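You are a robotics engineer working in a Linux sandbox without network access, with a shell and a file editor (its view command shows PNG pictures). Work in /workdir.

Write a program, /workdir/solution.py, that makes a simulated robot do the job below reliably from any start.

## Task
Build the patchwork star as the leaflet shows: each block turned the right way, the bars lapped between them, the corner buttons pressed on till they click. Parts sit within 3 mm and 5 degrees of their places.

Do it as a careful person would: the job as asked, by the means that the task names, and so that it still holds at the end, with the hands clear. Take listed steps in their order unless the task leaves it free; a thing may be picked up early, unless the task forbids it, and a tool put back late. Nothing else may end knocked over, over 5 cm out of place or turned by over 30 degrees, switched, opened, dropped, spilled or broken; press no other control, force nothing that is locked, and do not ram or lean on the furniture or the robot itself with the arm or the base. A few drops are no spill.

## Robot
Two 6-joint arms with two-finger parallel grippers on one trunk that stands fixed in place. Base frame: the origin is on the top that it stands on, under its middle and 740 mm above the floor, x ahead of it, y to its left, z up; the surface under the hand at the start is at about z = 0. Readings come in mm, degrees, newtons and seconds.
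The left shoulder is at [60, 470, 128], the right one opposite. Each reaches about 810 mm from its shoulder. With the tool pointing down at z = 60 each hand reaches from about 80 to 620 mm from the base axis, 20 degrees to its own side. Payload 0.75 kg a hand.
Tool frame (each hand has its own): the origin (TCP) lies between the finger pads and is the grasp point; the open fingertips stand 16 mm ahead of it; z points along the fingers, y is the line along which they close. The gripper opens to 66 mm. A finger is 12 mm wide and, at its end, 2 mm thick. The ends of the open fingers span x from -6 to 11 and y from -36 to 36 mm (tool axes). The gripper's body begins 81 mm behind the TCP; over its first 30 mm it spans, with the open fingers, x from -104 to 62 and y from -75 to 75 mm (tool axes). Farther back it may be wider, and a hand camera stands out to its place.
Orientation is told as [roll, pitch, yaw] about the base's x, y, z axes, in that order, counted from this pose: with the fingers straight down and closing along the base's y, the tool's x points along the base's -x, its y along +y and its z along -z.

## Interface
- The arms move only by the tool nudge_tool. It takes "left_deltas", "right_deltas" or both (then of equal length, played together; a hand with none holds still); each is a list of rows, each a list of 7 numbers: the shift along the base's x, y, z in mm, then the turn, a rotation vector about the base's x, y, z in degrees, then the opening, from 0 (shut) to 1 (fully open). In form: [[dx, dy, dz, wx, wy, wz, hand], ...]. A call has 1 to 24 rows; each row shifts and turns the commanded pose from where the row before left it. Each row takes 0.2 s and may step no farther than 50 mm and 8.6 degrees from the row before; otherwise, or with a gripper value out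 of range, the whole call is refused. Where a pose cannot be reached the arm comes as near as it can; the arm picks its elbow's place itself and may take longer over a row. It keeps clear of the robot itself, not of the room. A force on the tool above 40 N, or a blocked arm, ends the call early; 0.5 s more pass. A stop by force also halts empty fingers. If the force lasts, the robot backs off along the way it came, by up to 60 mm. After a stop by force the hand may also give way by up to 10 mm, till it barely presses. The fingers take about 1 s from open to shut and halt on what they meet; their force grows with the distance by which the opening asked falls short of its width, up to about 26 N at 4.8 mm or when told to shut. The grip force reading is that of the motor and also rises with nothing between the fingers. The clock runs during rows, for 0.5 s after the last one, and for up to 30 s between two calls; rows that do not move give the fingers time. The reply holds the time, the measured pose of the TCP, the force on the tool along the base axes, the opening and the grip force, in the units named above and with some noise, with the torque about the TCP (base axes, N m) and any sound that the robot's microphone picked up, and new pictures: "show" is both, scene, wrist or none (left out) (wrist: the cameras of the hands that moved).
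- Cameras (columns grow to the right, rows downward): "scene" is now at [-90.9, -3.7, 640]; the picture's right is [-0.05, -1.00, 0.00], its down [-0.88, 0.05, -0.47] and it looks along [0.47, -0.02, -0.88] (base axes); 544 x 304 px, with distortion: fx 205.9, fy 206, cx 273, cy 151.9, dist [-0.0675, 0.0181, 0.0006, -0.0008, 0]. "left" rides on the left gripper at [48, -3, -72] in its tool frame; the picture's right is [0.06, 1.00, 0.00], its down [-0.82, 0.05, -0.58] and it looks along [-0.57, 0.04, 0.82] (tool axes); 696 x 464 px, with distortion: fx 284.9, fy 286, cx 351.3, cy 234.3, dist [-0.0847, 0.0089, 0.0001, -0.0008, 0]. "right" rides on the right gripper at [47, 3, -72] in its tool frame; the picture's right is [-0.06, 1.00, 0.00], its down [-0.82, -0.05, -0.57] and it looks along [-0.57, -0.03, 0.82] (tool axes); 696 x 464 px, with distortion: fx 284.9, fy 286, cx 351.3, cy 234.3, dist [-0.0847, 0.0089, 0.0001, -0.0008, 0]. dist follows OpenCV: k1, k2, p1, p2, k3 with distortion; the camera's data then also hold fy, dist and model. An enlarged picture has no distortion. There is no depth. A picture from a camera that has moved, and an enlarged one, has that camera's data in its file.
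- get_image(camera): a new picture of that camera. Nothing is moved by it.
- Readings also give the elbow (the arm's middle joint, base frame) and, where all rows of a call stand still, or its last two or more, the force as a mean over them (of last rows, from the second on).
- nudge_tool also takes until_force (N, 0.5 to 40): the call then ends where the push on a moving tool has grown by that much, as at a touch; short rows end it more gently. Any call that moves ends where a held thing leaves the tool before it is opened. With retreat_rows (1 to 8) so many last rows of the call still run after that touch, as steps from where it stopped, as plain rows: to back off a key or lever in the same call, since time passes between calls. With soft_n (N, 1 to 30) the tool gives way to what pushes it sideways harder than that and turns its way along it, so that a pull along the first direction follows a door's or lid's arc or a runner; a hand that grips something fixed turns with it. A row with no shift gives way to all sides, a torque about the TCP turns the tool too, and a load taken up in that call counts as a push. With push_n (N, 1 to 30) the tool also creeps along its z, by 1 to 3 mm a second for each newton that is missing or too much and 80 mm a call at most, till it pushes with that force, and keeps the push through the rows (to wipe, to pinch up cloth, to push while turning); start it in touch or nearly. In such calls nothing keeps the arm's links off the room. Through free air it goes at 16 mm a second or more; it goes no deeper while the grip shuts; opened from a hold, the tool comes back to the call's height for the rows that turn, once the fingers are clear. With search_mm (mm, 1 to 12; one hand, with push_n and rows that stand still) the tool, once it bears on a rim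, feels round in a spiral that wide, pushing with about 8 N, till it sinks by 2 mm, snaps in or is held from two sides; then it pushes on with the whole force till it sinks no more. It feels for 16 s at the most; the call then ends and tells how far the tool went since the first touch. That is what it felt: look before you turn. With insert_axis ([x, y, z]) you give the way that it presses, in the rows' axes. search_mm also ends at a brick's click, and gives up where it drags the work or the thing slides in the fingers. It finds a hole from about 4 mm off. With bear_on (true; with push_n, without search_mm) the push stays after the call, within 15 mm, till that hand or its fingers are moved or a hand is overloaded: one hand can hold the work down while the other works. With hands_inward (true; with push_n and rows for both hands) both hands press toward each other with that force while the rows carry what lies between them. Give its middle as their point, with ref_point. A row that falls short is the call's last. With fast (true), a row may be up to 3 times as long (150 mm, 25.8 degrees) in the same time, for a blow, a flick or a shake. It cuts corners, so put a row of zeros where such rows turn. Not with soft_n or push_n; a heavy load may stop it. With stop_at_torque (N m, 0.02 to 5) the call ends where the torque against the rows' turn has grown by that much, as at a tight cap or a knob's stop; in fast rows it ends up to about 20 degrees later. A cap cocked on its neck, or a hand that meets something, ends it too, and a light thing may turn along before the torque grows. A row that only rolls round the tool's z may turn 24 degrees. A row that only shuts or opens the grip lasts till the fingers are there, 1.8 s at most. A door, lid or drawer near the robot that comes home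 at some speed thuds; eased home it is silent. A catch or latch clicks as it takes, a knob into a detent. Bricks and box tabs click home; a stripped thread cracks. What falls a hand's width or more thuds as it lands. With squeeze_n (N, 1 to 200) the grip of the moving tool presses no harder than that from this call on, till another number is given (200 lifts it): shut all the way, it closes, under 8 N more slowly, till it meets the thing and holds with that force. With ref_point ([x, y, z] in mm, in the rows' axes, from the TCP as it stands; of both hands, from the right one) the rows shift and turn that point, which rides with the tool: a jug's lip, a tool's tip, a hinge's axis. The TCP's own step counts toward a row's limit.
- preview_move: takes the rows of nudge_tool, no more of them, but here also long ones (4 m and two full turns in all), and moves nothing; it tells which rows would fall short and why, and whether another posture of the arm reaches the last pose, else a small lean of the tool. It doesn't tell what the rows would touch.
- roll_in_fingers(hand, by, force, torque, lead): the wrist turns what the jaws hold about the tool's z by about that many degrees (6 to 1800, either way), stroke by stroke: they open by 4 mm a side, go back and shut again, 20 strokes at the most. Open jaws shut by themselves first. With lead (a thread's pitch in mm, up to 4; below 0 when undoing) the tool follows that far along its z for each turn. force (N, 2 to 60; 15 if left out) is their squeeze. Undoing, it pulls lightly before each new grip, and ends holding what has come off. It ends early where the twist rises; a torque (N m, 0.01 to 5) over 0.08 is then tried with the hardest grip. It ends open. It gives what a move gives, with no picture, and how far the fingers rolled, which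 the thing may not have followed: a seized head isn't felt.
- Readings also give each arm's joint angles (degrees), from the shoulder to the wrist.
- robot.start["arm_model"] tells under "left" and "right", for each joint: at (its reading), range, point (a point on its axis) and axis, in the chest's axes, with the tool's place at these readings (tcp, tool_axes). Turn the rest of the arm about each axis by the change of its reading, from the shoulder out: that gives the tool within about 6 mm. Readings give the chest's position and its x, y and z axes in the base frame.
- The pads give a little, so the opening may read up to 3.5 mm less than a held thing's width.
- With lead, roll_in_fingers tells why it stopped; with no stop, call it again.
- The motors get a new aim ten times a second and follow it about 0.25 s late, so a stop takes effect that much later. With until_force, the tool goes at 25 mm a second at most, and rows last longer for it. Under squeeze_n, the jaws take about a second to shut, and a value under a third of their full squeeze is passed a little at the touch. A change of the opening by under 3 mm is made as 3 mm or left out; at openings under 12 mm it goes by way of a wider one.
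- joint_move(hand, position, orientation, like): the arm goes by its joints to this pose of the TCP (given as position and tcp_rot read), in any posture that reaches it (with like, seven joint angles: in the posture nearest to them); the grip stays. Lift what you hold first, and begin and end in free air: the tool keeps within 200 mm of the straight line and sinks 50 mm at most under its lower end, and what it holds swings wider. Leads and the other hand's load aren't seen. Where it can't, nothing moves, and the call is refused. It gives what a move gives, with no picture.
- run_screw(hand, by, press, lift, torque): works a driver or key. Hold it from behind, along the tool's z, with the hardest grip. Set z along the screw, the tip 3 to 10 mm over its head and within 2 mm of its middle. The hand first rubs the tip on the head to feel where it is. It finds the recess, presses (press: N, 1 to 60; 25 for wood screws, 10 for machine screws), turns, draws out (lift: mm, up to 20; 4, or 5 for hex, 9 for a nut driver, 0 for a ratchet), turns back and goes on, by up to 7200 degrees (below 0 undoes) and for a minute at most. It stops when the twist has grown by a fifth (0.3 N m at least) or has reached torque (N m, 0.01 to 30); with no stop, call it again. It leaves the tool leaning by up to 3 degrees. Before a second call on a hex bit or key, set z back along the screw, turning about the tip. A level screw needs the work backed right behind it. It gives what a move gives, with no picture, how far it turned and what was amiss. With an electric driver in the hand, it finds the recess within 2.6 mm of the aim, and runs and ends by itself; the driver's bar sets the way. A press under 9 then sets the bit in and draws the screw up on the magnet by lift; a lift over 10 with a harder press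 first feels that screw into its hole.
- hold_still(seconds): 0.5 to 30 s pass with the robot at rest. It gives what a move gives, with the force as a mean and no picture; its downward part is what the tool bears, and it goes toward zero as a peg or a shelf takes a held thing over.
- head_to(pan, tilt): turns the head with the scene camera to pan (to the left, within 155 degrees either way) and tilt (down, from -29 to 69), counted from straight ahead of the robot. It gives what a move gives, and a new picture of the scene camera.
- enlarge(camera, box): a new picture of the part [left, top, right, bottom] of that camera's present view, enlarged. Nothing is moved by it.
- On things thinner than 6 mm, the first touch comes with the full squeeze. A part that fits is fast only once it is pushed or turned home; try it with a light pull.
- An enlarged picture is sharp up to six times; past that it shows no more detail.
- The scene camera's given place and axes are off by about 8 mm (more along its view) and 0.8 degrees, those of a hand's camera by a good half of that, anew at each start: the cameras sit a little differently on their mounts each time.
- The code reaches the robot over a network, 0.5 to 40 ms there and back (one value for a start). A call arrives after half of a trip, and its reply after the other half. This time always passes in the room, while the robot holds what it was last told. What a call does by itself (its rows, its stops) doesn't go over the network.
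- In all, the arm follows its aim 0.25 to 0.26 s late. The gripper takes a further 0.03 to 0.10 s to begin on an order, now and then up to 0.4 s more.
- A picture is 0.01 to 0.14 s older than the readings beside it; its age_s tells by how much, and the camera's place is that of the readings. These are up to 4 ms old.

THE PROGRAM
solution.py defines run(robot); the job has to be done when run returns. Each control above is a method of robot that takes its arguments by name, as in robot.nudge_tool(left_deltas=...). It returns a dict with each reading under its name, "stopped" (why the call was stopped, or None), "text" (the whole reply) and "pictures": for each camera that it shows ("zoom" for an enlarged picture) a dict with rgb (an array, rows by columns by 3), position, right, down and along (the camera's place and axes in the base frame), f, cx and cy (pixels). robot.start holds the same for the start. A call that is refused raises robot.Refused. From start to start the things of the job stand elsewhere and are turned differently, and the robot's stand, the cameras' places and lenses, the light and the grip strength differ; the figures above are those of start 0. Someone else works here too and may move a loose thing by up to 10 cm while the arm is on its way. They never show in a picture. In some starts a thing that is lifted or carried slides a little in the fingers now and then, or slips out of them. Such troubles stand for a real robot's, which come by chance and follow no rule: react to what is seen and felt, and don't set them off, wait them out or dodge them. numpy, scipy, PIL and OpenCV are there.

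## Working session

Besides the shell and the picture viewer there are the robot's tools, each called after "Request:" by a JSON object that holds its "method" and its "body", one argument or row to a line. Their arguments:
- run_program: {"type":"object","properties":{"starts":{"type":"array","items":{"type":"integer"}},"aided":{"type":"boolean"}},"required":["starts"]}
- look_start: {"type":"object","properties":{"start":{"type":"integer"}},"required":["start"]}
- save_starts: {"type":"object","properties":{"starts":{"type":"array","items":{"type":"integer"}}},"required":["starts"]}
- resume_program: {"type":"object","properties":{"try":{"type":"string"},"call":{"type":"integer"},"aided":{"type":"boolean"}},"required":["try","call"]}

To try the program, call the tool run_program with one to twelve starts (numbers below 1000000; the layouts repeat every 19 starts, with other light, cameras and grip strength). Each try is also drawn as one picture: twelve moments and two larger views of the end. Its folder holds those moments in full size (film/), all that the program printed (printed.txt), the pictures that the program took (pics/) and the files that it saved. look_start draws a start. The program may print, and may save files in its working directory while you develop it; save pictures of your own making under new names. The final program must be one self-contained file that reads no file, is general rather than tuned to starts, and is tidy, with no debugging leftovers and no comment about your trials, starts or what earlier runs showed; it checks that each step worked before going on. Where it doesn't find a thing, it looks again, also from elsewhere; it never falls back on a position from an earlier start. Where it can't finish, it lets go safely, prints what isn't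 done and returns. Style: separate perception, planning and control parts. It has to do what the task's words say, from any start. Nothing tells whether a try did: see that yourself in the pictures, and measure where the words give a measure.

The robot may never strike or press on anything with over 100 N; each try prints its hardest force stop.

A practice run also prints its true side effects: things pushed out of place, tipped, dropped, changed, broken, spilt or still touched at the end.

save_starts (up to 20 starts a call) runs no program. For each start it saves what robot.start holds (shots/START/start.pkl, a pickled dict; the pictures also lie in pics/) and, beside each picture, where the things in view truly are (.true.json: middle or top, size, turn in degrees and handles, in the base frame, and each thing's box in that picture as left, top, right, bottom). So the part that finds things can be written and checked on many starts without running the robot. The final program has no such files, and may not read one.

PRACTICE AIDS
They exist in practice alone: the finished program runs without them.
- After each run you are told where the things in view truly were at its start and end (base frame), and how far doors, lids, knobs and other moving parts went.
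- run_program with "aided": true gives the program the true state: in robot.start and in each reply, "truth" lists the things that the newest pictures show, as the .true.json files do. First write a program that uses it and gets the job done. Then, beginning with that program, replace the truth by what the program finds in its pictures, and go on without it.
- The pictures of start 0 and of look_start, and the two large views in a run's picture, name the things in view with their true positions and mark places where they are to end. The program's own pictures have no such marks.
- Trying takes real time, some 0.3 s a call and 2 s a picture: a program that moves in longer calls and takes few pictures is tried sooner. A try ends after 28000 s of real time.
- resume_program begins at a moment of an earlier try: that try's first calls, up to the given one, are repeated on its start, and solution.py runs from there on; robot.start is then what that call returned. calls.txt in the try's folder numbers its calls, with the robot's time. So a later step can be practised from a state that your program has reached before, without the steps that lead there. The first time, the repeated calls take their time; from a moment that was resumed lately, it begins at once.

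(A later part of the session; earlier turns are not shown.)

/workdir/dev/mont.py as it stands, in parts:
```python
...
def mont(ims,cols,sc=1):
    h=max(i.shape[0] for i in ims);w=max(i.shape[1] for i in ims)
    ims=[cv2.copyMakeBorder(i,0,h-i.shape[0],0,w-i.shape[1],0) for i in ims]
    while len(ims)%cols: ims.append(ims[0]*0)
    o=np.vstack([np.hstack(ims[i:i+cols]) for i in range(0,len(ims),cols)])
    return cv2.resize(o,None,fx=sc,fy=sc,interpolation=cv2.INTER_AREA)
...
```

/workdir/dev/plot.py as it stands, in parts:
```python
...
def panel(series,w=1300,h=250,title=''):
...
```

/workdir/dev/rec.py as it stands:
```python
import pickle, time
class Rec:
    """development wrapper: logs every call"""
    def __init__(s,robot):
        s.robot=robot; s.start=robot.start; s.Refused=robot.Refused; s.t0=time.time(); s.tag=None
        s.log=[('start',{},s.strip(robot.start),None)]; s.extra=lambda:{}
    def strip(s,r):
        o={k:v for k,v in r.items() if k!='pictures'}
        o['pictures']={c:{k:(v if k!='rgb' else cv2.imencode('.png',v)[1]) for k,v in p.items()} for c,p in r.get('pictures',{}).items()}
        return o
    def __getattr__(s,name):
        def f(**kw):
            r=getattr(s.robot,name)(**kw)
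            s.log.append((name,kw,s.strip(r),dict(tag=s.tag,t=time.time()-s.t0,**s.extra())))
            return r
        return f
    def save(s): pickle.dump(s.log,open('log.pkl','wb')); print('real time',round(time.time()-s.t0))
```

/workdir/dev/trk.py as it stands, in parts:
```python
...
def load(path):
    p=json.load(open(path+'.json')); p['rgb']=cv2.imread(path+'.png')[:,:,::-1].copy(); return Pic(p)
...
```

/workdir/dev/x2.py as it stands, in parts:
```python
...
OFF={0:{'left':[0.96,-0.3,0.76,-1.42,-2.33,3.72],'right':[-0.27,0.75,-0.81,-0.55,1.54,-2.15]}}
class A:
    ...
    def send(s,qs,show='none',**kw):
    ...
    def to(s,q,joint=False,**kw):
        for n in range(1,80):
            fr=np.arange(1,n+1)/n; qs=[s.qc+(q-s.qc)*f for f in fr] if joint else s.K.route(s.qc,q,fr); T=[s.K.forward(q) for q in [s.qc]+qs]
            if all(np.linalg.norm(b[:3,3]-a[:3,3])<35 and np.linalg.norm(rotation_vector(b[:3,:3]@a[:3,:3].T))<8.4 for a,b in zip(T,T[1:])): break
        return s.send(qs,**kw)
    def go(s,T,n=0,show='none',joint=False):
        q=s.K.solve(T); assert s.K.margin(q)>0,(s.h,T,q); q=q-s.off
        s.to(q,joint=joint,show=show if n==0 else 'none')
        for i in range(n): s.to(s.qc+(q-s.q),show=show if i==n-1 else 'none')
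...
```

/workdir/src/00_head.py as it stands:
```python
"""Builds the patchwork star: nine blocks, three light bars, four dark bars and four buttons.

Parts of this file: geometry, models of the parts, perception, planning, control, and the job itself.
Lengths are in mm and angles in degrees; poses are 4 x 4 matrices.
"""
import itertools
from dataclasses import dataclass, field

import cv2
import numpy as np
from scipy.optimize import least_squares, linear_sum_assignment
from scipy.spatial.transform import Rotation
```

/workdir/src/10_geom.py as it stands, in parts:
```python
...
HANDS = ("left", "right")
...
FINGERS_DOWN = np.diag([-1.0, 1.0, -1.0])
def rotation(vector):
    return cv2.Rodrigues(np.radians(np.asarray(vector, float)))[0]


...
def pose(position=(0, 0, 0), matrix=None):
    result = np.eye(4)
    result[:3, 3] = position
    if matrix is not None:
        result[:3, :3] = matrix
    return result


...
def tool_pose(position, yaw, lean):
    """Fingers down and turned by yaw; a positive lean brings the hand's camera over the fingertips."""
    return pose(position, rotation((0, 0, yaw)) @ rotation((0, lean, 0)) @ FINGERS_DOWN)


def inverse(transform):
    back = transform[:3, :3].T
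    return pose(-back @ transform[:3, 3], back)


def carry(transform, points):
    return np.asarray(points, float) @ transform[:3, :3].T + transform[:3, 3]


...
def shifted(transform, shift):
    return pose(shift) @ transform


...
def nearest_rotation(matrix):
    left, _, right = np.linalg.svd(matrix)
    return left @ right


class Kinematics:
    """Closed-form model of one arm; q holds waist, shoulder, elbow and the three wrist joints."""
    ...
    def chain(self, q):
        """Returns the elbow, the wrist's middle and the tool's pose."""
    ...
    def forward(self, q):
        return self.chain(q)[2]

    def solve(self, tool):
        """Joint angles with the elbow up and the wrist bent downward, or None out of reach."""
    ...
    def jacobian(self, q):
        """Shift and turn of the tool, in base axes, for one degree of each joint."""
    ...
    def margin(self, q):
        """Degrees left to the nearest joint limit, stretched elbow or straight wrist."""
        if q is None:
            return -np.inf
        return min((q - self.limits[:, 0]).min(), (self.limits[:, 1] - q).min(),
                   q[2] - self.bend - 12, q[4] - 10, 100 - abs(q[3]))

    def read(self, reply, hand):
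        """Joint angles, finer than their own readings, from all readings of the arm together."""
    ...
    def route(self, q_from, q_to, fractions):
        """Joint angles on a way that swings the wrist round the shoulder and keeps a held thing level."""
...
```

View /workdir/tmp/a.png

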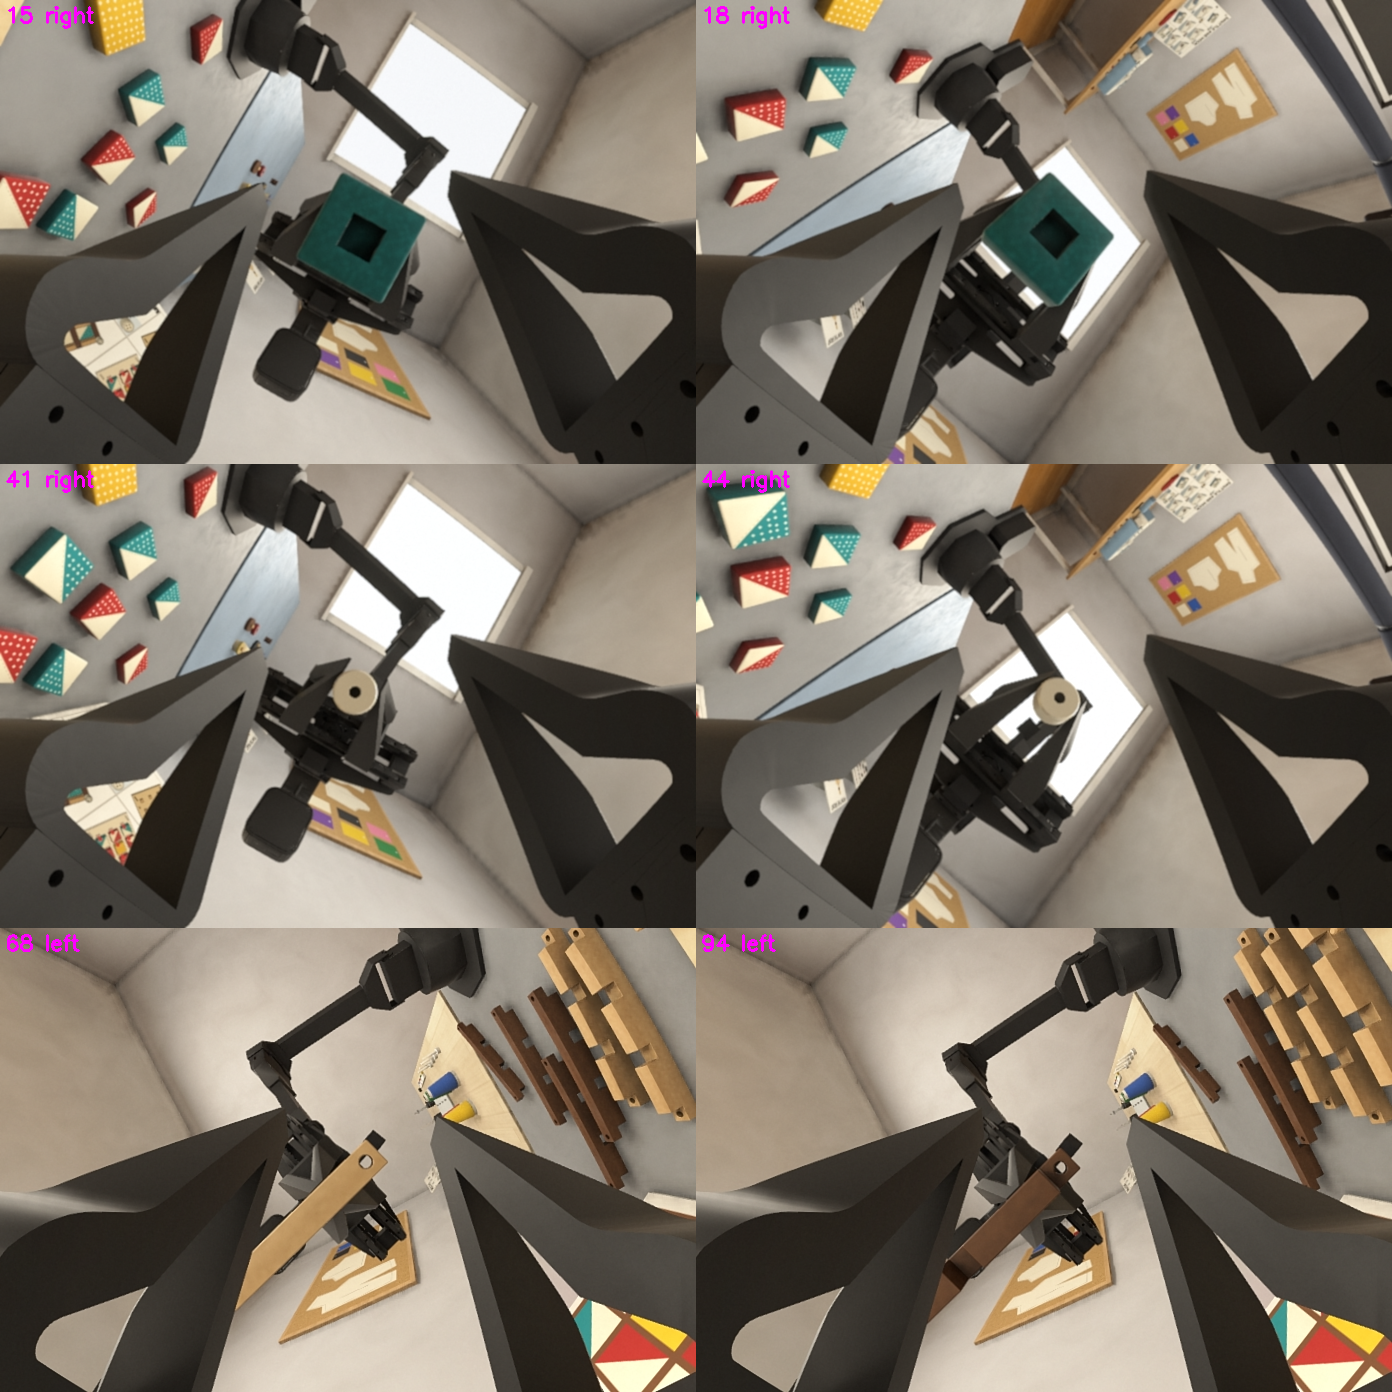

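```bash
cd /workdir && cat > dev/e5.py <<'E'
def mount_of(rb,a):
    pc=rb.start['pictures'][a.h]
    return inverse(a.K.forward(a.K.read(rb.start,a.h)))@pose(pc['position'],nearest_rotation(np.c_[pc['right'],pc['down'],pc['along']]))
BODY=np.array([[0,-36,16],[0,36,16],[-104,0,-100],[62,75,-81],[62,-75,-81],[-30,75,-81],[-30,-75,-81]])
def cal_views(a,M,centre,n=7):
    c=[]
    ray=np.array([0,-.3,1.]); ray/=np.linalg.norm(ray)
    for yaw,lean,roll,d in itertools.product(range(-180,180,30),(0,20,40),(-25,0,25),(210,290)):
        R=rotation((0,0,yaw))@rotation((roll,0,0))@rotation((0,lean,0))@FINGERS_DOWN
        Rc=R@M[:3,:3]; T=pose(centre-Rc@ray*d-R@M[:3,3],R); q=a.K.solve(T)
        if a.K.margin(q)<6 or abs(q[5])>150: continue
        B=carry(T,BODY)
        if B[:,2].min()<100 or B[:,0].max()>centre[0]+110 or a.K.chain(q)[1][2]<300 or a.K.chain(q)[1][0]>centre[0]+80: continue
        c.append(q)
    c=np.array(c); w=np.array([1,1,1,1,1,.4]); ch=[np.argmin(np.linalg.norm((c-c.mean(0))*w,axis=1))]
    while len(ch)<n: ch.append(np.argmax(np.min([np.linalg.norm((c-c[i])*w,axis=1) for i in ch],0)))
    return [c[ch[0]]]+sorted(c[ch[1:]],key=lambda q:q[5])
def hover(a,p,z,yaws):
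    best=max(((min(a.K.margin(q),20)-(0 if q is None else abs(q[5])/30),i,T) for i,(y,l) in enumerate(itertools.product(yaws,(25,0))) for T in [tool_pose((p[0],p[1],z),y,l)] for q in [a.K.solve(T)] if carry(T,BODY)[:,0].max()<530),default=None,key=lambda v:v[0])
    if best and best[0]>0: a.go(best[2],n=1,show='wrist')
def contact(rb,a):
    a.grip=0
    for p in ((330,60),(150,150)):
        T=tool_pose((p[0],p[1],60),90,25 if p[0]>200 else 0)
        if p[0]>200: T=tool_pose((130,-90,60),90,25)
        a.go(shifted(T,(0,0,100))); a.go(T,n=1); rb.tag='press'; C=a.K.forward(a.qc)
        for k in range(1,24):
            r=a.send([a.K.solve(shifted(C,(0,0,-30-2*k)))]*3)
            if r['left_force'][2]>18 or r['stopped']: break
        C=a.K.forward(a.qc); C=shifted(C,(0,0,6))
        for ax in (0,1):
            rb.tag='slide%d'%ax
            for s in [*range(0,16,2),*range(16,-16,-2),*range(-16,1,2)]:
                a.send([a.K.solve(shifted(C,np.eye(3)[ax]*s))]*2)
        rb.tag='up'
        for k in range(1,14): a.send([a.K.solve(shifted(C,(0,0,3*k)))]*3)
        a.go(shifted(T,(0,0,100)))
def profile(rb,a):
    sc=rb.start['pictures']['scene']; P=np.array([300,-60,300.]); v=P-sc['position']+[0,90,0]; v/=np.linalg.norm(v)
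    z=np.array([0,-1.,0]); z-=v*(z@v); z/=np.linalg.norm(z); a.grip=.8
    for y in (v,np.cross(z,v),-np.cross(z,v)):
        T=pose(P,np.c_[np.cross(y,z),y,z]); q=a.K.solve(T); print(q)
        if q is None or (q<a.K.limits[:,0]).any() or (q>a.K.limits[:,1]).any(): continue
        a.to(q-a.off,joint=True); rb.tag='profile'; rb.enlarge(camera='scene',box=[170,15,330,105])
    a.to(a.K.solve(tool_pose((250,380,220),0,0)),joint=True)
def run(robot):
    rb=Rec(robot)
    try:
        zero=abs(robot.start['left_position'][0]-338.6)<.2 and abs(robot.start['left_position'][1]-95.8)<.2
        arms=[A(rb,h) for h in HANDS]
        park=lambda a:a.go(tool_pose((250,380*(1 if a.h=='left' else -1),220),0,0))
        for a in arms: park(a)
        rb.tag='scene'; rb.get_image(camera='scene')
        rb.enlarge(camera='scene',box=[100,65,372,217]); rb.enlarge(camera='scene',box=[210,65,482,217])
        rb.tag='card'; rb.enlarge(camera='scene',box=[110,0,382,152])
        tr=robot.start['truth']; tr=tr['things'] if isinstance(tr,dict) else tr
        if isinstance(tr,dict): tr=tr['scene']
        b=[t for t in tr if 'board' in t['name']][0]; centre=np.array([*b['centre'][:2],10.])
        for a in arms:
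            rb.tag=('view',a.h)
            for q in cal_views(a,mount_of(rb,a),centre): a.to(q,show='wrist')
            a.go(tool_pose((210,(60 if a.h=='left' else -60),200),0,0)); rb.tag=('hover',a.h)
            hover(a,(210,centre[1]),90,range(-180,180,45))
            for t in [t for t in tr if ('block' if a.h=='left' else 'bar') in t['name']][::3 if a.h=='left' else 2]:
                hover(a,t['centre'],95,[t['yaw']+k for k in range(0,360,90 if a.h=='left' else 180)])
            park(a)
        if zero:
            arms[0].off=np.array(OFF[0]['left']); contact(rb,arms[0]); profile(rb,arms[0])
    finally: rb.save()
E
python3 - <<'E'
import pickle
L=pickle.load(open('/workdir/runs/005_start0/log.pkl','rb'))
t=L[0][2]['truth']; print(type(t), str(t)[:300])
E
cat src/00_head.py src/10_geom.py dev/rec.py dev/x2.py dev/e5.py > solution.py
python3 - <<'E'
import pickle,sys
sys.path.insert(0,'/workdir')
from solution import *
for st in range(19):
    S=pickle.load(open(f'/workdir/shots/{st}/start.pkl','rb'))
    import json
    b=json.load(open(f'/workdir/shots/{st}/pics/000_scene.true.json'))['things']; b=[t for t in b if 'board' in t['name']][0]
    class R: start=S
    for h in HANDS:
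        a=A(R,h); v=cal_views(a,mount_of(R,a),np.array([*b['centre'][:2],10.]))
        low=min(carry(a.K.forward(q),BODY)[:,2].min() for p,r in zip([a.q]+v,v) for q in a.K.route(p,r,np.linspace(0,1,20)))
        mx=max(carry(a.K.forward(q),BODY)[:,0].max() for p,r in zip(v,v[1:]) for q in a.K.route(p,r,np.linspace(0,1,20)))
        mm=min(a.K.margin(q) for p,r in zip(v,v[1:]) for q in a.K.route(p,r,np.linspace(0,1,20)))
        if st<3: print(np.array(v))
        print(st,h,b['centre'][:2],round(low),round(mx-b['centre'][0]),round(mm))
E
```

```text
<class 'list'> [{'name': 'patchwork board', 'centre': [385.0, -10.0, 25.0], 'size': [244.0, 244.0, 49.0], 'yaw': -87.0, 'tilt': 0, 'foot_top_z': [0.0, 49.0]}, {'name': 'patchwork block', 'centre': [260.0, 187.0, 9.0], 'size': [54.0, 54.0, 18.0], 'yaw': -130.0, 'tilt': 0, 'foot_top_z': [0.0, 18.0]}, {'name': 'patch
[[  60.98    9.59   87.98  -14.34   61.41  -54.47]
 [  39.72   24.8    65.38   19.75   74.16 -143.08]
 [  83.02   28.51   70.32  -46.74   76.52 -126.63]
 [  64.4    41.27   31.26  -18.15   98.11 -119.66]
 [  34.15    7.8   101.67   49.29   54.57   60.81]
 [  53.96   -4.22  116.64   17.42   22.87  121.43]
 [  49.46   31.97   47.79   12.9    84.9   140.04]]
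0 left [385.0, -10.0] 140 106 8
[[  69.91   16.78   77.67  -23.98   77.58  -16.52]
 [  74.86    1.5   109.87  -46.69   41.04 -145.66]
 [  37.88   22.02   69.69   20.38   73.35 -145.44]
 [  64.39   48.62   33.17  -20.21   99.21  -88.7 ]
 [  31.58    5.79  104.37   49.88   55.96   58.26]
 [  51.77   -7.18  119.93   21.33   23.23  116.26]
 [  47.97   27.55   55.18   13.36   82.35  137.93]]
0 right [385.0, -10.0] 122 110 10
[[  75.22   16.48   78.14  -24.55   79.6   -11.52]
 [  55.17   -9.83  123.28    3.21   20.56 -148.14]
 [  42.18   16.88   77.54   19.55   69.34 -142.15]
 [  57.14   48.36   31.14   -0.    100.5  -122.86]
 [  44.2     8.66   90.5    28.82   65.11   61.04]
 [  60.37   48.67   30.57   -0.    100.77  120.37]
 [  59.35   -9.79  122.86    7.84   21.15  134.  ]]
1 left [345.0, 0.0] 117 116 7
[[  75.34   16.26   78.46  -24.57   79.56  -11.36]
 [  54.9    -9.93  123.31    3.74   20.64 -148.82]
 [  42.     16.83   77.62   19.61   69.38 -142.34]
 [  81.57    1.72  109.51  -48.6    45.76 -139.67]
 [  57.02   48.19   31.37    0.    100.44 -122.98]
 [  49.09   34.84   42.76   18.94   95.31  112.04]
 [  59.27   -9.8   122.62    7.89   21.41  133.91]]
1 right [345.0, 0.0] 118 130 8
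[[  60.99    9.71   87.77  -14.34   61.5   -54.48]
 [  75.67    4.9   105.62  -46.29   42.17 -145.8 ]
 [  39.8    24.81   65.33   19.72   74.17 -143.  ]
 [  64.47   41.42   31.03  -18.17   98.21 -119.63]
 [  34.1     7.76  101.82   49.36   54.53   60.67]
 [  53.99   -4.27  116.79   17.45   22.77  121.41]
 [  49.47   31.77   48.18   12.9    84.72  140.02]]
2 left [385.0, -10.0] 139 106 8
[[  69.98   16.84   77.6   -23.99   77.62  -16.45]
 [  74.79    1.42  109.96  -46.67   40.99 -145.72]
 [  37.86   21.9    69.91   20.39   73.27 -145.49]
 [  64.43   48.5    33.42  -20.2    99.11  -88.62]
 [  31.52    5.89  104.23   49.86   56.03   58.25]
 [  51.65   -7.16  119.91   21.52   23.28  116.  ]
 [  47.9    27.57   55.15   13.38   82.37  137.86]]
2 right [385.0, -10.0] 122 110 10
3 left [392.0, -104.0] 144 84 1
3 right [392.0, -104.0] 122 106 9
4 left [325.0, 29.0] 117 106 10
4 right [325.0, 29.0] 145 109 11
5 left [397.0, 124.0] 122 77 14
5 right [397.0, 124.0] 145 84 10
6 left [395.0, 106.0] 122 107 8
6 right [395.0, 106.0] 145 84 0
7 left [401.0, 32.0] 117 113 8
7 right [401.0, 32.0] 121 106 13
8 left [371.0, 122.0] 117 105 9
8 right [371.0, 122.0] 140 84 15
9 left [393.0, 93.0] 122 93 10
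9 right [393.0, 93.0] 145 106 3
10 left [364.0, 28.0] 122 149 3
10 right [364.0, 28.0] 140 106 4
11 left [396.0, 9.0] 140 142 6
11 right [396.0, 9.0] 139 106 5
12 left [353.0, -39.0] 139 106 3
12 right [353.0, -39.0] 122 149 13
13 left [406.0, 19.0] 139 142 8
13 right [406.0, 19.0] 140 106 3
14 left [389.0, 17.0] 139 109 7
14 right [389.0, 17.0] 140 107 4
15 left [344.0, 51.0] 122 149 1
15 right [344.0, 51.0] 122 106 12
16 left [378.0, -103.0] 139 105 2
16 right [378.0, -103.0] 117 78 6
17 left [401.0, 45.0] 117 84 3
17 right [401.0, 45.0] 122 107 1
18 left [392.0, -77.0] 121 161 10
18 right [392.0, -77.0] 117 76 3
```

```bash
cd /workdir && sed -i "s/for q in cal_views(a,mount_of(rb,a),centre): a.to(q,show='wrist')/for q in cal_views(a,mount_of(rb,a),centre): a.to(q,show='wrist',joint=True)/" dev/e5.py && cat src/00_head.py src/10_geom.py dev/rec.py dev/x2.py dev/e5.py > solution.py
python3 - <<'E'
import pickle,sys
sys.path.insert(0,'/workdir')
from solution import *
o=[]
for st in range(19):
    S=pickle.load(open(f'/workdir/shots/{st}/start.pkl','rb'))
    import json
    b=json.load(open(f'/workdir/shots/{st}/pics/000_scene.true.json'))['things']; b=[t for t in b if 'board' in t['name']][0]
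    class R: start=S
    for h in HANDS:
        a=A(R,h); v=cal_views(a,mount_of(R,a),np.array([*b['centre'][:2],10.]))
        P=np.vstack([carry(a.K.forward(p+(r-p)*t),BODY) for p,r in zip(v,v[1:]) for t in np.linspace(0,1,20)])
        o.append((round(P[:,2].min()),round(P[:,0].max()-b['centre'][0])))
print(o)
E
```

```text
[(135, 106), (115, 106), (122, 118), (122, 135), (139, 106), (115, 106), (123, 84), (121, 106), (122, 107), (127, 109), (121, 77), (131, 84), (122, 107), (123, 84), (122, 114), (110, 106), (121, 105), (141, 90), (122, 82), (123, 106), (122, 126), (104, 106), (150, 122), (101, 106), (105, 106), (122, 126), (150, 122), (124, 106), (149, 109), (103, 107), (122, 126), (113, 106), (123, 105), (122, 78), (122, 91), (104, 107), (121, 131), (122, 76)]
```

Request:
{"method": "run_program", "body": {
  "starts": [0,1,2,3,4,5,6,7,8,9],
  "aided": true
}}

```text
start 0: the program ran to its end; ended at 298 s after 239 calls; force stops 0; side effects: none; picture: runs/008_start0/film.png
truly, at the start (base frame, mm): patchwork board middle [385.0, -10.0, 25.0], turned -87.0 degrees; patchwork block middle [260.0, 187.0, 9.0], turned -130.0 degrees; patchwork block middle [399.0, 284.0, 9.0], turned -114.0 degrees; patchwork block middle [471.0, 419.0, 9.0], turned 131.0 degrees; patchwork block middle [183.0, 337.0, 9.0], turned -31.0 degrees; patchwork block middle [467.0, 180.0, 9.0], turned 177.0 degrees; patchwork block middle [309.0, 284.0, 9.0], turned -122.0 degrees; patchwork block middle [370.0, 194.0, 9.0], turned 164.0 degrees; patchwork block middle [346.0, 406.0, 9.0], turned -121.0 degrees; patchwork block middle [485.0, 265.0, 9.0], turned -19.0 degrees; light bar middle [319.0, -166.0, 14.0], turned 0.0 degrees; light bar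 middle [347.0, -210.0, 14.0], turned 1.0 degrees; light bar middle [326.0, -254.0, 14.0], turned -3.0 degrees; dark bar middle [367.0, -312.0, 14.0], turned -1.0 degrees; dark bar middle [453.0, -360.0, 14.0], turned 1.0 degrees; dark bar middle [338.0, -423.0, 14.0], turned 0.0 degrees
truly, at the end (base frame, mm): patchwork board middle [385.0, -10.0, 25.0], turned -87.0 degrees; patchwork block middle [260.0, 187.0, 9.0], turned -130.0 degrees; patchwork block middle [399.0, 284.0, 9.0], turned -114.0 degrees; patchwork block middle [471.0, 419.0, 9.0], turned 131.0 degrees; patchwork block middle [183.0, 337.0, 9.0], turned -31.0 degrees; patchwork block middle [467.0, 180.0, 9.0], turned 177.0 degrees; patchwork block middle [309.0, 284.0, 9.0], turned -122.0 degrees; patchwork block middle [370.0, 194.0, 9.0], turned 164.0 degrees; patchwork block middle [346.0, 406.0, 9.0], turned -121.0 degrees; patchwork block middle [485.0, 265.0, 9.0], turned -19.0 degrees; light bar middle [319.0, -166.0, 14.0], turned 0.0 degrees; light bar middle [347.0, -210.0, 14.0], turned 1.0 degrees; light bar middle [326.0, -254.0, 14.0], turned -3.0 degrees; dark bar middle [367.0, -312.0, 14.0], turned -1.0 degrees; dark bar middle [453.0, -360.0, 14.0], turned 1.0 degrees; dark bar middle [338.0, -423.0, 14.0], turned 0.0 degrees
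[ 55.16  11.93  97.68 114.74  35.7  -80.14]
[  55.16   11.93   97.68  114.74   35.7  -170.14]
[ 55.16  11.93  97.68 114.74  35.7    9.86]
real time 317

start 1: the program ran to its end; ended at 82 s after 42 calls; force stops 0; side effects: none; picture: runs/008_start1/film.png
truly, at the start (base frame, mm): patchwork board middle [345.0, 0.0, 25.0], turned -89.0 degrees; patchwork block middle [169.0, 199.0, 9.0], turned -73.0 degrees; patchwork block middle [332.0, 317.0, 9.0], turned -16.0 degrees; patchwork block middle [434.0, 421.0, 9.0], turned -78.0 degrees; patchwork block middle [228.0, 407.0, 9.0], turned 12.0 degrees; patchwork block middle [432.0, 175.0, 9.0], turned -179.0 degrees; patchwork block middle [178.0, 305.0, 9.0], turned -80.0 degrees; patchwork block middle [339.0, 219.0, 9.0], turned 35.0 degrees; patchwork block middle [307.0, 418.0, 9.0], turned -101.0 degrees; patchwork block middle [434.0, 315.0, 9.0], turned -4.0 degrees; light bar middle [283.0, -173.0, 14.0], turned 3.0 degrees; light bar middle [279.0, -223.0, 14.0], turned 0.0 degrees; light bar middle [315.0, -266.0, 14.0], turned -4.0 degrees; dark bar middle [301.0, -318.0, 14.0], turned 0.0 degrees; dark bar middle [230.0, -365.0, 14.0], turned -2.0 degrees; dark bar middle [321.0, -405.0, 14.0], turned 1.0 degrees
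truly, at the end (base frame, mm): patchwork board middle [345.0, 0.0, 25.0], turned -89.0 degrees; patchwork block middle [169.0, 199.0, 9.0], turned -73.0 degrees; patchwork block middle [332.0, 317.0, 9.0], turned -16.0 degrees; patchwork block middle [434.0, 421.0, 9.0], turned -78.0 degrees; patchwork block middle [228.0, 407.0, 9.0], turned 12.0 degrees; patchwork block middle [432.0, 175.0, 9.0], turned -179.0 degrees; patchwork block middle [178.0, 305.0, 9.0], turned -80.0 degrees; patchwork block middle [339.0, 219.0, 9.0], turned 35.0 degrees; patchwork block middle [307.0, 418.0, 9.0], turned -101.0 degrees; patchwork block middle [434.0, 315.0, 9.0], turned -4.0 degrees; light bar middle [283.0, -173.0, 14.0], turned 3.0 degrees; light bar middle [279.0, -223.0, 14.0], turned 0.0 degrees; light bar middle [315.0, -266.0, 14.0], turned -4.0 degrees; dark bar middle [301.0, -318.0, 14.0], turned 0.0 degrees; dark bar middle [230.0, -365.0, 14.0], turned -2.0 degrees; dark bar middle [321.0, -405.0, 14.0], turned 1.0 degrees
real time 108

start 2: the program ran to its end; ended at 84 s after 42 calls; force stops 0; side effects: none; picture: runs/008_start2/film.png
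truly, at the start (base frame, mm): patchwork board middle [385.0, -10.0, 25.0], turned -89.0 degrees; patchwork block middle [286.0, 191.0, 9.0], turned -72.0 degrees; patchwork block middle [404.0, 282.0, 9.0], turned 5.0 degrees; patchwork block middle [487.0, 379.0, 9.0], turned -89.0 degrees; patchwork block middle [193.0, 305.0, 9.0], turned 5.0 degrees; patchwork block middle [500.0, 184.0, 9.0], turned -169.0 degrees; patchwork block middle [297.0, 313.0, 9.0], turned -78.0 degrees; patchwork block middle [423.0, 205.0, 9.0], turned -178.0 degrees; patchwork block middle [334.0, 411.0, 9.0], turned -100.0 degrees; patchwork block middle [500.0, 291.0, 9.0], turned -6.0 degrees; light bar middle [352.0, -173.0, 14.0], turned -2.0 degrees; light bar middle [392.0, -229.0, 14.0], turned 0.0 degrees; light bar middle [376.0, -269.0, 14.0], turned 3.0 degrees; dark bar middle [390.0, -314.0, 14.0], turned 0.0 degrees; dark bar middle [380.0, -354.0, 14.0], turned 0.0 degrees; dark bar middle [332.0, -399.0, 14.0], turned -1.0 degrees
truly, at the end (base frame, mm): patchwork board middle [385.0, -10.0, 25.0], turned -89.0 degrees; patchwork block middle [286.0, 191.0, 9.0], turned -72.0 degrees; patchwork block middle [404.0, 282.0, 9.0], turned 5.0 degrees; patchwork block middle [487.0, 379.0, 9.0], turned -89.0 degrees; patchwork block middle [193.0, 305.0, 9.0], turned 5.0 degrees; patchwork block middle [500.0, 184.0, 9.0], turned -169.0 degrees; patchwork block middle [297.0, 313.0, 9.0], turned -78.0 degrees; patchwork block middle [423.0, 205.0, 9.0], turned -178.0 degrees; patchwork block middle [334.0, 411.0, 9.0], turned -100.0 degrees; patchwork block middle [500.0, 291.0, 9.0], turned -6.0 degrees; light bar middle [352.0, -173.0, 14.0], turned -2.0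 degrees; light bar middle [392.0, -229.0, 14.0], turned 0.0 degrees; light bar middle [376.0, -269.0, 14.0], turned 3.0 degrees; dark bar middle [390.0, -314.0, 14.0], turned 0.0 degrees; dark bar middle [380.0, -354.0, 14.0], turned 0.0 degrees; dark bar middle [332.0, -399.0, 14.0], turned -1.0 degrees
real time 107

start 3: the program ran to its end; ended at 78 s after 41 calls; force stops 0; side effects: none; picture: runs/008_start3/film.png
truly, at the start (base frame, mm): patchwork board middle [392.0, -104.0, 25.0], turned 175.0 degrees; patchwork block middle [245.0, 98.0, 9.0], turned -100.0 degrees; patchwork block middle [382.0, 190.0, 9.0], turned 3.0 degrees; patchwork block middle [499.0, 312.0, 9.0], turned 136.0 degrees; patchwork block middle [256.0, 302.0, 9.0], turned 16.0 degrees; patchwork block middle [481.0, 106.0, 9.0], turned -164.0 degrees; patchwork block middle [271.0, 206.0, 9.0], turned -121.0 degrees; patchwork block middle [387.0, 80.0, 9.0], turned 159.0 degrees; patchwork block middle [382.0, 330.0, 9.0], turned -57.0 degrees; patchwork block middle [453.0, 185.0, 9.0], turned 2.0 degrees; light bar middle [376.0, -261.0, 14.0], turned -1.0 degrees; light bar middle [369.0, -305.0, 14.0], turned -2.0 degrees; light bar middle [367.0, -361.0, 14.0], turned -7.0 degrees; dark bar middle [362.0, -416.0, 14.0], turned -2.0 degrees; dark bar middle [363.0, -466.0, 14.0], turned -1.0 degrees; dark bar middle [355.0, -521.0, 14.0], turned -7.0 degrees
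truly, at the end (base frame, mm): patchwork board middle [392.0, -104.0, 25.0], turned 175.0 degrees; patchwork block middle [245.0, 98.0, 9.0], turned -100.0 degrees; patchwork block middle [382.0, 190.0, 9.0], turned 3.0 degrees; patchwork block middle [499.0, 312.0, 9.0], turned 136.0 degrees; patchwork block middle [256.0, 302.0, 9.0], turned 16.0 degrees; patchwork block middle [481.0, 106.0, 9.0], turned -164.0 degrees; patchwork block middle [271.0, 206.0, 9.0], turned -121.0 degrees; patchwork block middle [387.0, 80.0, 9.0], turned 159.0 degrees; patchwork block middle [382.0, 330.0, 9.0], turned -57.0 degrees; patchwork block middle [453.0, 185.0, 9.0], turned 2.0 degrees; light bar middle [376.0, -261.0, 14.0], turned -1.0 degrees; light bar middle [369.0, -305.0, 14.0], turned -2.0 degrees; light bar middle [367.0, -361.0, 14.0], turned -7.0 degrees; dark bar middle [362.0, -416.0, 14.0], turned -2.0 degrees; dark bar middle [363.0, -466.0, 14.0], turned -1.0 degrees; dark bar middle [355.0, -521.0, 14.0], turned -7.0 degrees
real time 97

start 4: the program ran to its end; ended at 81 s after 42 calls; force stops 0; side effects: none; picture: runs/008_start4/film.png
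truly, at the start (base frame, mm): patchwork board middle [325.0, 29.0, 25.0], turned -90.0 degrees; patchwork block middle [259.0, 220.0, 9.0], turned -94.0 degrees; patchwork block middle [343.0, 295.0, 9.0], turned 11.0 degrees; patchwork block middle [413.0, 395.0, 9.0], turned -93.0 degrees; patchwork block middle [143.0, 316.0, 9.0], turned -2.0 degrees; patchwork block middle [418.0, 203.0, 9.0], turned 176.0 degrees; patchwork block middle [242.0, 328.0, 9.0], turned -83.0 degrees; patchwork block middle [337.0, 201.0, 9.0], turned 178.0 degrees; patchwork block middle [327.0, 434.0, 9.0], turned 27.0 degrees; patchwork block middle [425.0, 291.0, 9.0], turned -1.0 degrees; light bar middle [303.0, -161.0, 14.0], turned 2.0 degrees; light bar middle [318.0, -224.0, 14.0], turned -3.0 degrees; light bar middle [330.0, -262.0, 14.0], turned 0.0 degrees; dark bar middle [316.0, -305.0, 14.0], turned -4.0 degrees; dark bar middle [337.0, -359.0, 14.0], turned -3.0 degrees; dark bar middle [330.0, -400.0, 14.0], turned 0.0 degrees
truly, at the end (base frame, mm): patchwork board middle [325.0, 29.0, 25.0], turned -90.0 degrees; patchwork block middle [259.0, 220.0, 9.0], turned -94.0 degrees; patchwork block middle [343.0, 295.0, 9.0], turned 11.0 degrees; patchwork block middle [413.0, 395.0, 9.0], turned -93.0 degrees; patchwork block middle [143.0, 316.0, 9.0], turned -2.0 degrees; patchwork block middle [418.0, 203.0, 9.0], turned 176.0 degrees; patchwork block middle [242.0, 328.0, 9.0], turned -83.0 degrees; patchwork block middle [337.0, 201.0, 9.0], turned 178.0 degrees; patchwork block middle [327.0, 434.0, 9.0], turned 27.0 degrees; patchwork block middle [425.0, 291.0, 9.0], turned -1.0 degrees; light bar middle [303.0, -161.0, 14.0], turned 2.0 degrees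; light bar middle [318.0, -224.0, 14.0], turned -3.0 degrees; light bar middle [330.0, -262.0, 14.0], turned 0.0 degrees; dark bar middle [316.0, -305.0, 14.0], turned -4.0 degrees; dark bar middle [337.0, -359.0, 14.0], turned -3.0 degrees; dark bar middle [330.0, -400.0, 14.0], turned 0.0 degrees
real time 106

start 5: the program ran to its end; ended at 81 s after 44 calls; force stops 0; side effects: none; picture: runs/008_start5/film.png
truly, at the start (base frame, mm): patchwork board middle [397.0, 124.0, 25.0], turned -93.0 degrees; patchwork block middle [204.0, 254.0, 9.0], turned -22.0 degrees; patchwork block middle [400.0, 385.0, 9.0], turned -2.0 degrees; patchwork block middle [496.0, 525.0, 9.0], turned -117.0 degrees; patchwork block middle [208.0, 408.0, 9.0], turned 14.0 degrees; patchwork block middle [468.0, 308.0, 9.0], turned -175.0 degrees; patchwork block middle [314.0, 386.0, 9.0], turned -101.0 degrees; patchwork block middle [367.0, 304.0, 9.0], turned 174.0 degrees; patchwork block middle [316.0, 476.0, 9.0], turned -54.0 degrees; patchwork block middle [488.0, 389.0, 9.0], turned 5.0 degrees; light bar middle [356.0, -73.0, 14.0], turned -2.0 degrees; light bar middle [374.0, -116.0, 14.0], turned -3.0 degrees; light bar middle [362.0, -158.0, 14.0], turned 1.0 degrees; dark bar middle [346.0, -207.0, 14.0], turned 3.0 degrees; dark bar middle [370.0, -258.0, 14.0], turned -1.0 degrees; dark bar middle [380.0, -300.0, 14.0], turned 0.0 degrees
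truly, at the end (base frame, mm): patchwork board middle [397.0, 124.0, 25.0], turned -93.0 degrees; patchwork block middle [204.0, 254.0, 9.0], turned -22.0 degrees; patchwork block middle [400.0, 385.0, 9.0], turned -2.0 degrees; patchwork block middle [496.0, 525.0, 9.0], turned -117.0 degrees; patchwork block middle [208.0, 408.0, 9.0], turned 14.0 degrees; patchwork block middle [468.0, 308.0, 9.0], turned -175.0 degrees; patchwork block middle [314.0, 386.0, 9.0], turned -101.0 degrees; patchwork block middle [367.0, 304.0, 9.0], turned 174.0 degrees; patchwork block middle [316.0, 476.0, 9.0], turned -54.0 degrees; patchwork block middle [488.0, 389.0, 9.0], turned 5.0 degrees; light bar middle [356.0, -73.0, 14.0], turned -2.0 degrees; light bar middle [374.0, -116.0, 14.0], turned -3.0 degrees; light bar middle [362.0, -158.0, 14.0], turned 1.0 degrees; dark bar middle [346.0, -207.0, 14.0], turned 3.0 degrees; dark bar middle [370.0, -258.0, 14.0], turned -1.0 degrees; dark bar middle [380.0, -300.0, 14.0], turned 0.0 degrees
real time 102

start 6: the program ran to its end; ended at 76 s after 41 calls; force stops 0; side effects: none; picture: runs/008_start6/film.png
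truly, at the start (base frame, mm): patchwork board middle [395.0, 106.0, 25.0], turned -82.0 degrees; patchwork block middle [200.0, 282.0, 9.0], turned -116.0 degrees; patchwork block middle [390.0, 396.0, 9.0], turned 7.0 degrees; patchwork block middle [487.0, 532.0, 9.0], turned -103.0 degrees; patchwork block middle [215.0, 480.0, 9.0], turned -12.0 degrees; patchwork block middle [498.0, 307.0, 9.0], turned 174.0 degrees; patchwork block middle [262.0, 388.0, 9.0], turned -110.0 degrees; patchwork block middle [354.0, 309.0, 9.0], turned 176.0 degrees; patchwork block middle [331.0, 521.0, 9.0], turned -103.0 degrees; patchwork block middle [468.0, 432.0, 9.0], turned 2.0 degrees; light bar middle [361.0, -66.0, 14.0], turned 5.0 degrees; light bar middle [326.0, -114.0, 14.0], turned -2.0 degrees; light bar middle [369.0, -159.0, 14.0], turned -1.0 degrees; dark bar middle [333.0, -207.0, 14.0], turned -5.0 degrees; dark bar middle [378.0, -259.0, 14.0], turned 0.0 degrees; dark bar middle [391.0, -325.0, 14.0], turned 3.0 degrees
truly, at the end (base frame, mm): patchwork board middle [395.0, 106.0, 25.0], turned -82.0 degrees; patchwork block middle [200.0, 282.0, 9.0], turned -116.0 degrees; patchwork block middle [390.0, 396.0, 9.0], turned 7.0 degrees; patchwork block middle [487.0, 532.0, 9.0], turned -103.0 degrees; patchwork block middle [215.0, 480.0, 9.0], turned -12.0 degrees; patchwork block middle [498.0, 307.0, 9.0], turned 174.0 degrees; patchwork block middle [262.0, 388.0, 9.0], turned -110.0 degrees; patchwork block middle [354.0, 309.0, 9.0], turned 176.0 degrees; patchwork block middle [331.0, 521.0, 9.0], turned -103.0 degrees; patchwork block middle [468.0, 432.0, 9.0], turned 2.0 degrees; light bar middle [361.0, -66.0, 14.0], turned 5.0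 degrees; light bar middle [326.0, -114.0, 14.0], turned -2.0 degrees; light bar middle [369.0, -159.0, 14.0], turned -1.0 degrees; dark bar middle [333.0, -207.0, 14.0], turned -5.0 degrees; dark bar middle [378.0, -259.0, 14.0], turned 0.0 degrees; dark bar middle [391.0, -325.0, 14.0], turned 3.0 degrees
real time 97

start 7: the program ran to its end; ended at 81 s after 41 calls; force stops 0; side effects: none; picture: runs/008_start7/film.png
truly, at the start (base frame, mm): patchwork board middle [401.0, 32.0, 25.0], turned -89.0 degrees; patchwork block middle [202.0, 152.0, 9.0], turned -101.0 degrees; patchwork block middle [369.0, 274.0, 9.0], turned 1.0 degrees; patchwork block middle [469.0, 426.0, 9.0], turned -100.0 degrees; patchwork block middle [256.0, 398.0, 9.0], turned -26.0 degrees; patchwork block middle [480.0, 212.0, 9.0], turned 178.0 degrees; patchwork block middle [196.0, 289.0, 9.0], turned -100.0 degrees; patchwork block middle [294.0, 221.0, 9.0], turned 169.0 degrees; patchwork block middle [336.0, 399.0, 9.0], turned -86.0 degrees; patchwork block middle [469.0, 295.0, 9.0], turned -2.0 degrees; light bar middle [348.0, -151.0, 14.0], turned 12.0 degrees; light bar middle [347.0, -217.0, 14.0], turned -4.0 degrees; light bar middle [382.0, -261.0, 14.0], turned 0.0 degrees; dark bar middle [343.0, -300.0, 14.0], turned -2.0 degrees; dark bar middle [413.0, -338.0, 14.0], turned -1.0 degrees; dark bar middle [280.0, -385.0, 14.0], turned -5.0 degrees
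truly, at the end (base frame, mm): patchwork board middle [401.0, 32.0, 25.0], turned -89.0 degrees; patchwork block middle [202.0, 152.0, 9.0], turned -101.0 degrees; patchwork block middle [369.0, 274.0, 9.0], turned 1.0 degrees; patchwork block middle [469.0, 426.0, 9.0], turned -100.0 degrees; patchwork block middle [256.0, 398.0, 9.0], turned -26.0 degrees; patchwork block middle [480.0, 212.0, 9.0], turned 178.0 degrees; patchwork block middle [196.0, 289.0, 9.0], turned -100.0 degrees; patchwork block middle [294.0, 221.0, 9.0], turned 169.0 degrees; patchwork block middle [336.0, 399.0, 9.0], turned -86.0 degrees; patchwork block middle [469.0, 295.0, 9.0], turned -2.0 degrees; light bar middle [348.0, -151.0, 14.0], turned 12.0 degrees; light bar middle [347.0, -217.0, 14.0], turned -4.0 degrees; light bar middle [382.0, -261.0, 14.0], turned 0.0 degrees; dark bar middle [343.0, -300.0, 14.0], turned -2.0 degrees; dark bar middle [413.0, -338.0, 14.0], turned -1.0 degrees; dark bar middle [280.0, -385.0, 14.0], turned -5.0 degrees
real time 105

start 8: the program ran to its end; ended at 87 s after 43 calls; force stops 0; side effects: none; picture: runs/008_start8/film.png
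truly, at the start (base frame, mm): patchwork board middle [371.0, 122.0, 25.0], turned -96.0 degrees; patchwork block middle [273.0, 301.0, 9.0], turned -89.0 degrees; patchwork block middle [401.0, 393.0, 9.0], turned -6.0 degrees; patchwork block middle [485.0, 484.0, 9.0], turned -156.0 degrees; patchwork block middle [293.0, 487.0, 9.0], turned -7.0 degrees; patchwork block middle [469.0, 305.0, 9.0], turned -172.0 degrees; patchwork block middle [271.0, 403.0, 9.0], turned -87.0 degrees; patchwork block middle [382.0, 315.0, 9.0], turned -177.0 degrees; patchwork block middle [371.0, 528.0, 9.0], turned -98.0 degrees; patchwork block middle [485.0, 405.0, 9.0], turned 4.0 degrees; light bar middle [342.0, -71.0, 14.0], turned -4.0 degrees; light bar middle [373.0, -117.0, 14.0], turned -1.0 degrees; light bar middle [406.0, -167.0, 14.0], turned -2.0 degrees; dark bar middle [365.0, -213.0, 14.0], turned -2.0 degrees; dark bar middle [367.0, -253.0, 14.0], turned 2.0 degrees; dark bar middle [356.0, -318.0, 14.0], turned -3.0 degrees
truly, at the end (base frame, mm): patchwork board middle [371.0, 122.0, 25.0], turned -96.0 degrees; patchwork block middle [273.0, 301.0, 9.0], turned -89.0 degrees; patchwork block middle [401.0, 393.0, 9.0], turned -6.0 degrees; patchwork block middle [485.0, 484.0, 9.0], turned -156.0 degrees; patchwork block middle [293.0, 487.0, 9.0], turned -7.0 degrees; patchwork block middle [469.0, 305.0, 9.0], turned -172.0 degrees; patchwork block middle [271.0, 403.0, 9.0], turned -87.0 degrees; patchwork block middle [382.0, 315.0, 9.0], turned -177.0 degrees; patchwork block middle [371.0, 528.0, 9.0], turned -98.0 degrees; patchwork block middle [485.0, 405.0, 9.0], turned 4.0 degrees; light bar middle [342.0, -71.0, 14.0], turned -4.0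 degrees; light bar middle [373.0, -117.0, 14.0], turned -1.0 degrees; light bar middle [406.0, -167.0, 14.0], turned -2.0 degrees; dark bar middle [365.0, -213.0, 14.0], turned -2.0 degrees; dark bar middle [367.0, -253.0, 14.0], turned 2.0 degrees; dark bar middle [356.0, -318.0, 14.0], turned -3.0 degrees
real time 110

start 9: the program ran to its end; ended at 77 s after 41 calls; force stops 0; side effects: none; picture: runs/008_start9/film.png
truly, at the start (base frame, mm): patchwork board middle [393.0, 93.0, 25.0], turned -93.0 degrees; patchwork block middle [243.0, 291.0, 9.0], turned 163.0 degrees; patchwork block middle [383.0, 378.0, 9.0], turned 0.0 degrees; patchwork block middle [493.0, 504.0, 9.0], turned -100.0 degrees; patchwork block middle [300.0, 488.0, 9.0], turned 20.0 degrees; patchwork block middle [464.0, 274.0, 9.0], turned -168.0 degrees; patchwork block middle [195.0, 382.0, 9.0], turned -109.0 degrees; patchwork block middle [346.0, 270.0, 9.0], turned 165.0 degrees; patchwork block middle [402.0, 491.0, 9.0], turned -93.0 degrees; patchwork block middle [456.0, 394.0, 9.0], turned 5.0 degrees; light bar middle [376.0, -74.0, 14.0], turned 0.0 degrees; light bar middle [303.0, -119.0, 14.0], turned -2.0 degrees; light bar middle [388.0, -168.0, 14.0], turned 0.0 degrees; dark bar middle [400.0, -219.0, 14.0], turned -1.0 degrees; dark bar middle [368.0, -255.0, 14.0], turned -180.0 degrees; dark bar middle [417.0, -320.0, 14.0], turned -10.0 degrees
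truly, at the end (base frame, mm): patchwork board middle [393.0, 93.0, 25.0], turned -93.0 degrees; patchwork block middle [243.0, 291.0, 9.0], turned 163.0 degrees; patchwork block middle [383.0, 378.0, 9.0], turned 0.0 degrees; patchwork block middle [493.0, 504.0, 9.0], turned -100.0 degrees; patchwork block middle [300.0, 488.0, 9.0], turned 20.0 degrees; patchwork block middle [464.0, 274.0, 9.0], turned -168.0 degrees; patchwork block middle [195.0, 382.0, 9.0], turned -109.0 degrees; patchwork block middle [346.0, 270.0, 9.0], turned 165.0 degrees; patchwork block middle [402.0, 491.0, 9.0], turned -93.0 degrees; patchwork block middle [456.0, 394.0, 9.0], turned 5.0 degrees; light bar middle [376.0, -74.0, 14.0], turned 0.0 degrees; light bar middle [303.0, -119.0, 14.0], turned -2.0 degrees; light bar middle [388.0, -168.0, 14.0], turned 0.0 degrees; dark bar middle [400.0, -219.0, 14.0], turned -1.0 degrees; dark bar middle [368.0, -255.0, 14.0], turned -180.0 degrees; dark bar middle [417.0, -320.0, 14.0], turned -10.0 degrees
real time 101
```

```bash
cd /workdir && python3 - <<'E'
import pickle,cv2,sys,numpy as np
sys.path.insert(0,'dev'); from mont import mont
ims=[]
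for st in range(10):
    L=pickle.load(open(f'runs/008_start{st}/log.pkl','rb'))
    for l in L[1:]:
        if l[3]['tag']=='card' and l[0]=='enlarge':
            ims.append(cv2.imdecode(l[2]['pictures']['zoom']['rgb'],1)[:,:,::-1].copy())
L=pickle.load(open(f'runs/008_start0/log.pkl','rb'))
cv2.imwrite('tmp/a.png',mont(ims,3,1))
ims=[cv2.imdecode(l[2]['pictures']['zoom']['rgb'],1)[:,:,::-1].copy() for l in L[1:] if l[3]['tag']=='profile' and l[0]=='enlarge']
cv2.imwrite('tmp/b.png',mont(ims,2,1.6))
print({k:v for k,v in L[4][2]['pictures']['zoom'].items() if k!='rgb'}); print({k:v for k,v in L[3][2]['pictures']['scene'].items() if k!='rgb'})
E
cat > tmp/an5.py <<'E'
import pickle,sys; sys.path.insert(0,'.'); sys.path.insert(0,'dev'); from solution import *; from plot import panel
L=pickle.load(open('runs/008_start0/log.pkl','rb')); K=Kinematics(L[0][2],'left'); off=np.array(OFF[0]['left'])
rows=[(l[3]['qc'][-1],K.read(l[2],'left'),l[2]['left_force'],l[3]['tag']) for l in L[1:] if l[3]['tag'] in('press','slide0','slide1','up')]
qc=np.array([r[0] for r in rows]);q=np.array([r[1] for r in rows]);F=np.array([r[2] for r in rows])
pc=np.array([K.forward(x+off)[:3,3] for x in qc]);p=np.array([K.forward(x+off)[:3,3] for x in q])
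ok=pc[:,2]<45; qc,q,F,pc,p=[v[ok] for v in(qc,q,F,pc,p)]
base=np.where(pc[:,1:2]<0,[[130,-90,0]],[[150,150,0]])
P=[panel([((pc-base)[:,i],0,0),((p-base)[:,i],2,1)],title='xyz'[i],h=200) for i in range(3)]
P.append(panel([(F[:,i],i,1) for i in range(3)],title='F',h=220))
P.append(panel([((q-qc)[:,i],i,0) for i in range(6)],title='q-qc',h=260))
cv2.imwrite('tmp/c.png',np.vstack(P))
# stiffness: torque from reading vs q-qc
tau=np.array([K.jacobian(x).T@np.r_[np.array(l[2]['left_force'])*1e-3*57.3,np.array(l[2]['left_moment'])] for l in L[1:] if l[3]['tag'] in('press','slide0','slide1','up') for x in [K.read(l[2],'left')]])[ok]
for j in range(6):
    A_=np.c_[np.radians((q-qc)[:,j]),base[:,1]<0,base[:,1]>0]; c=np.linalg.lstsq(A_,tau[:,j],rcond=None)[0]; print(j,c,(A_@c-tau[:,j]).std())
E
python3 tmp/an5.py
```

```text
{'position': array([-90.9,  -3.6, 640. ]), 'right': array([-0.0523, -0.9986,  0.    ]), 'down': array([-0.882 ,  0.0462, -0.4691]), 'along': array([ 0.4684, -0.0245, -0.8832]), 'f': 395.2, 'cx': 348.3, 'cy': 175.9, 'age_s': 0.12}
{'position': array([-90.9,  -3.6, 640. ]), 'right': array([-0.0523, -0.9986,  0.    ]), 'down': array([-0.882 ,  0.0462, -0.4691]), 'along': array([ 0.4684, -0.0245, -0.8832]), 'f': 205.9, 'cx': 273.0, 'cy': 151.9, 'fy': 206.0, 'dist': array([-0.0675,  0.0181,  0.0006, -0.0008,  0.    ]), 'model': 'radial', 'age_s': 0.114}
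0 [61.48 -0.18 -0.29] 0.27190295524705466
1 [120.77  -3.01  -0.21] 1.3327755148284568
2 [184.59   0.25   1.01] 0.725184783436623
3 [66.47  0.8   0.43] 0.19319929783292783
4 [138.23  -4.39  -4.79] 0.7011604168781669
5 [-0.14 -0.   -0.01] 0.025933490602886095
```

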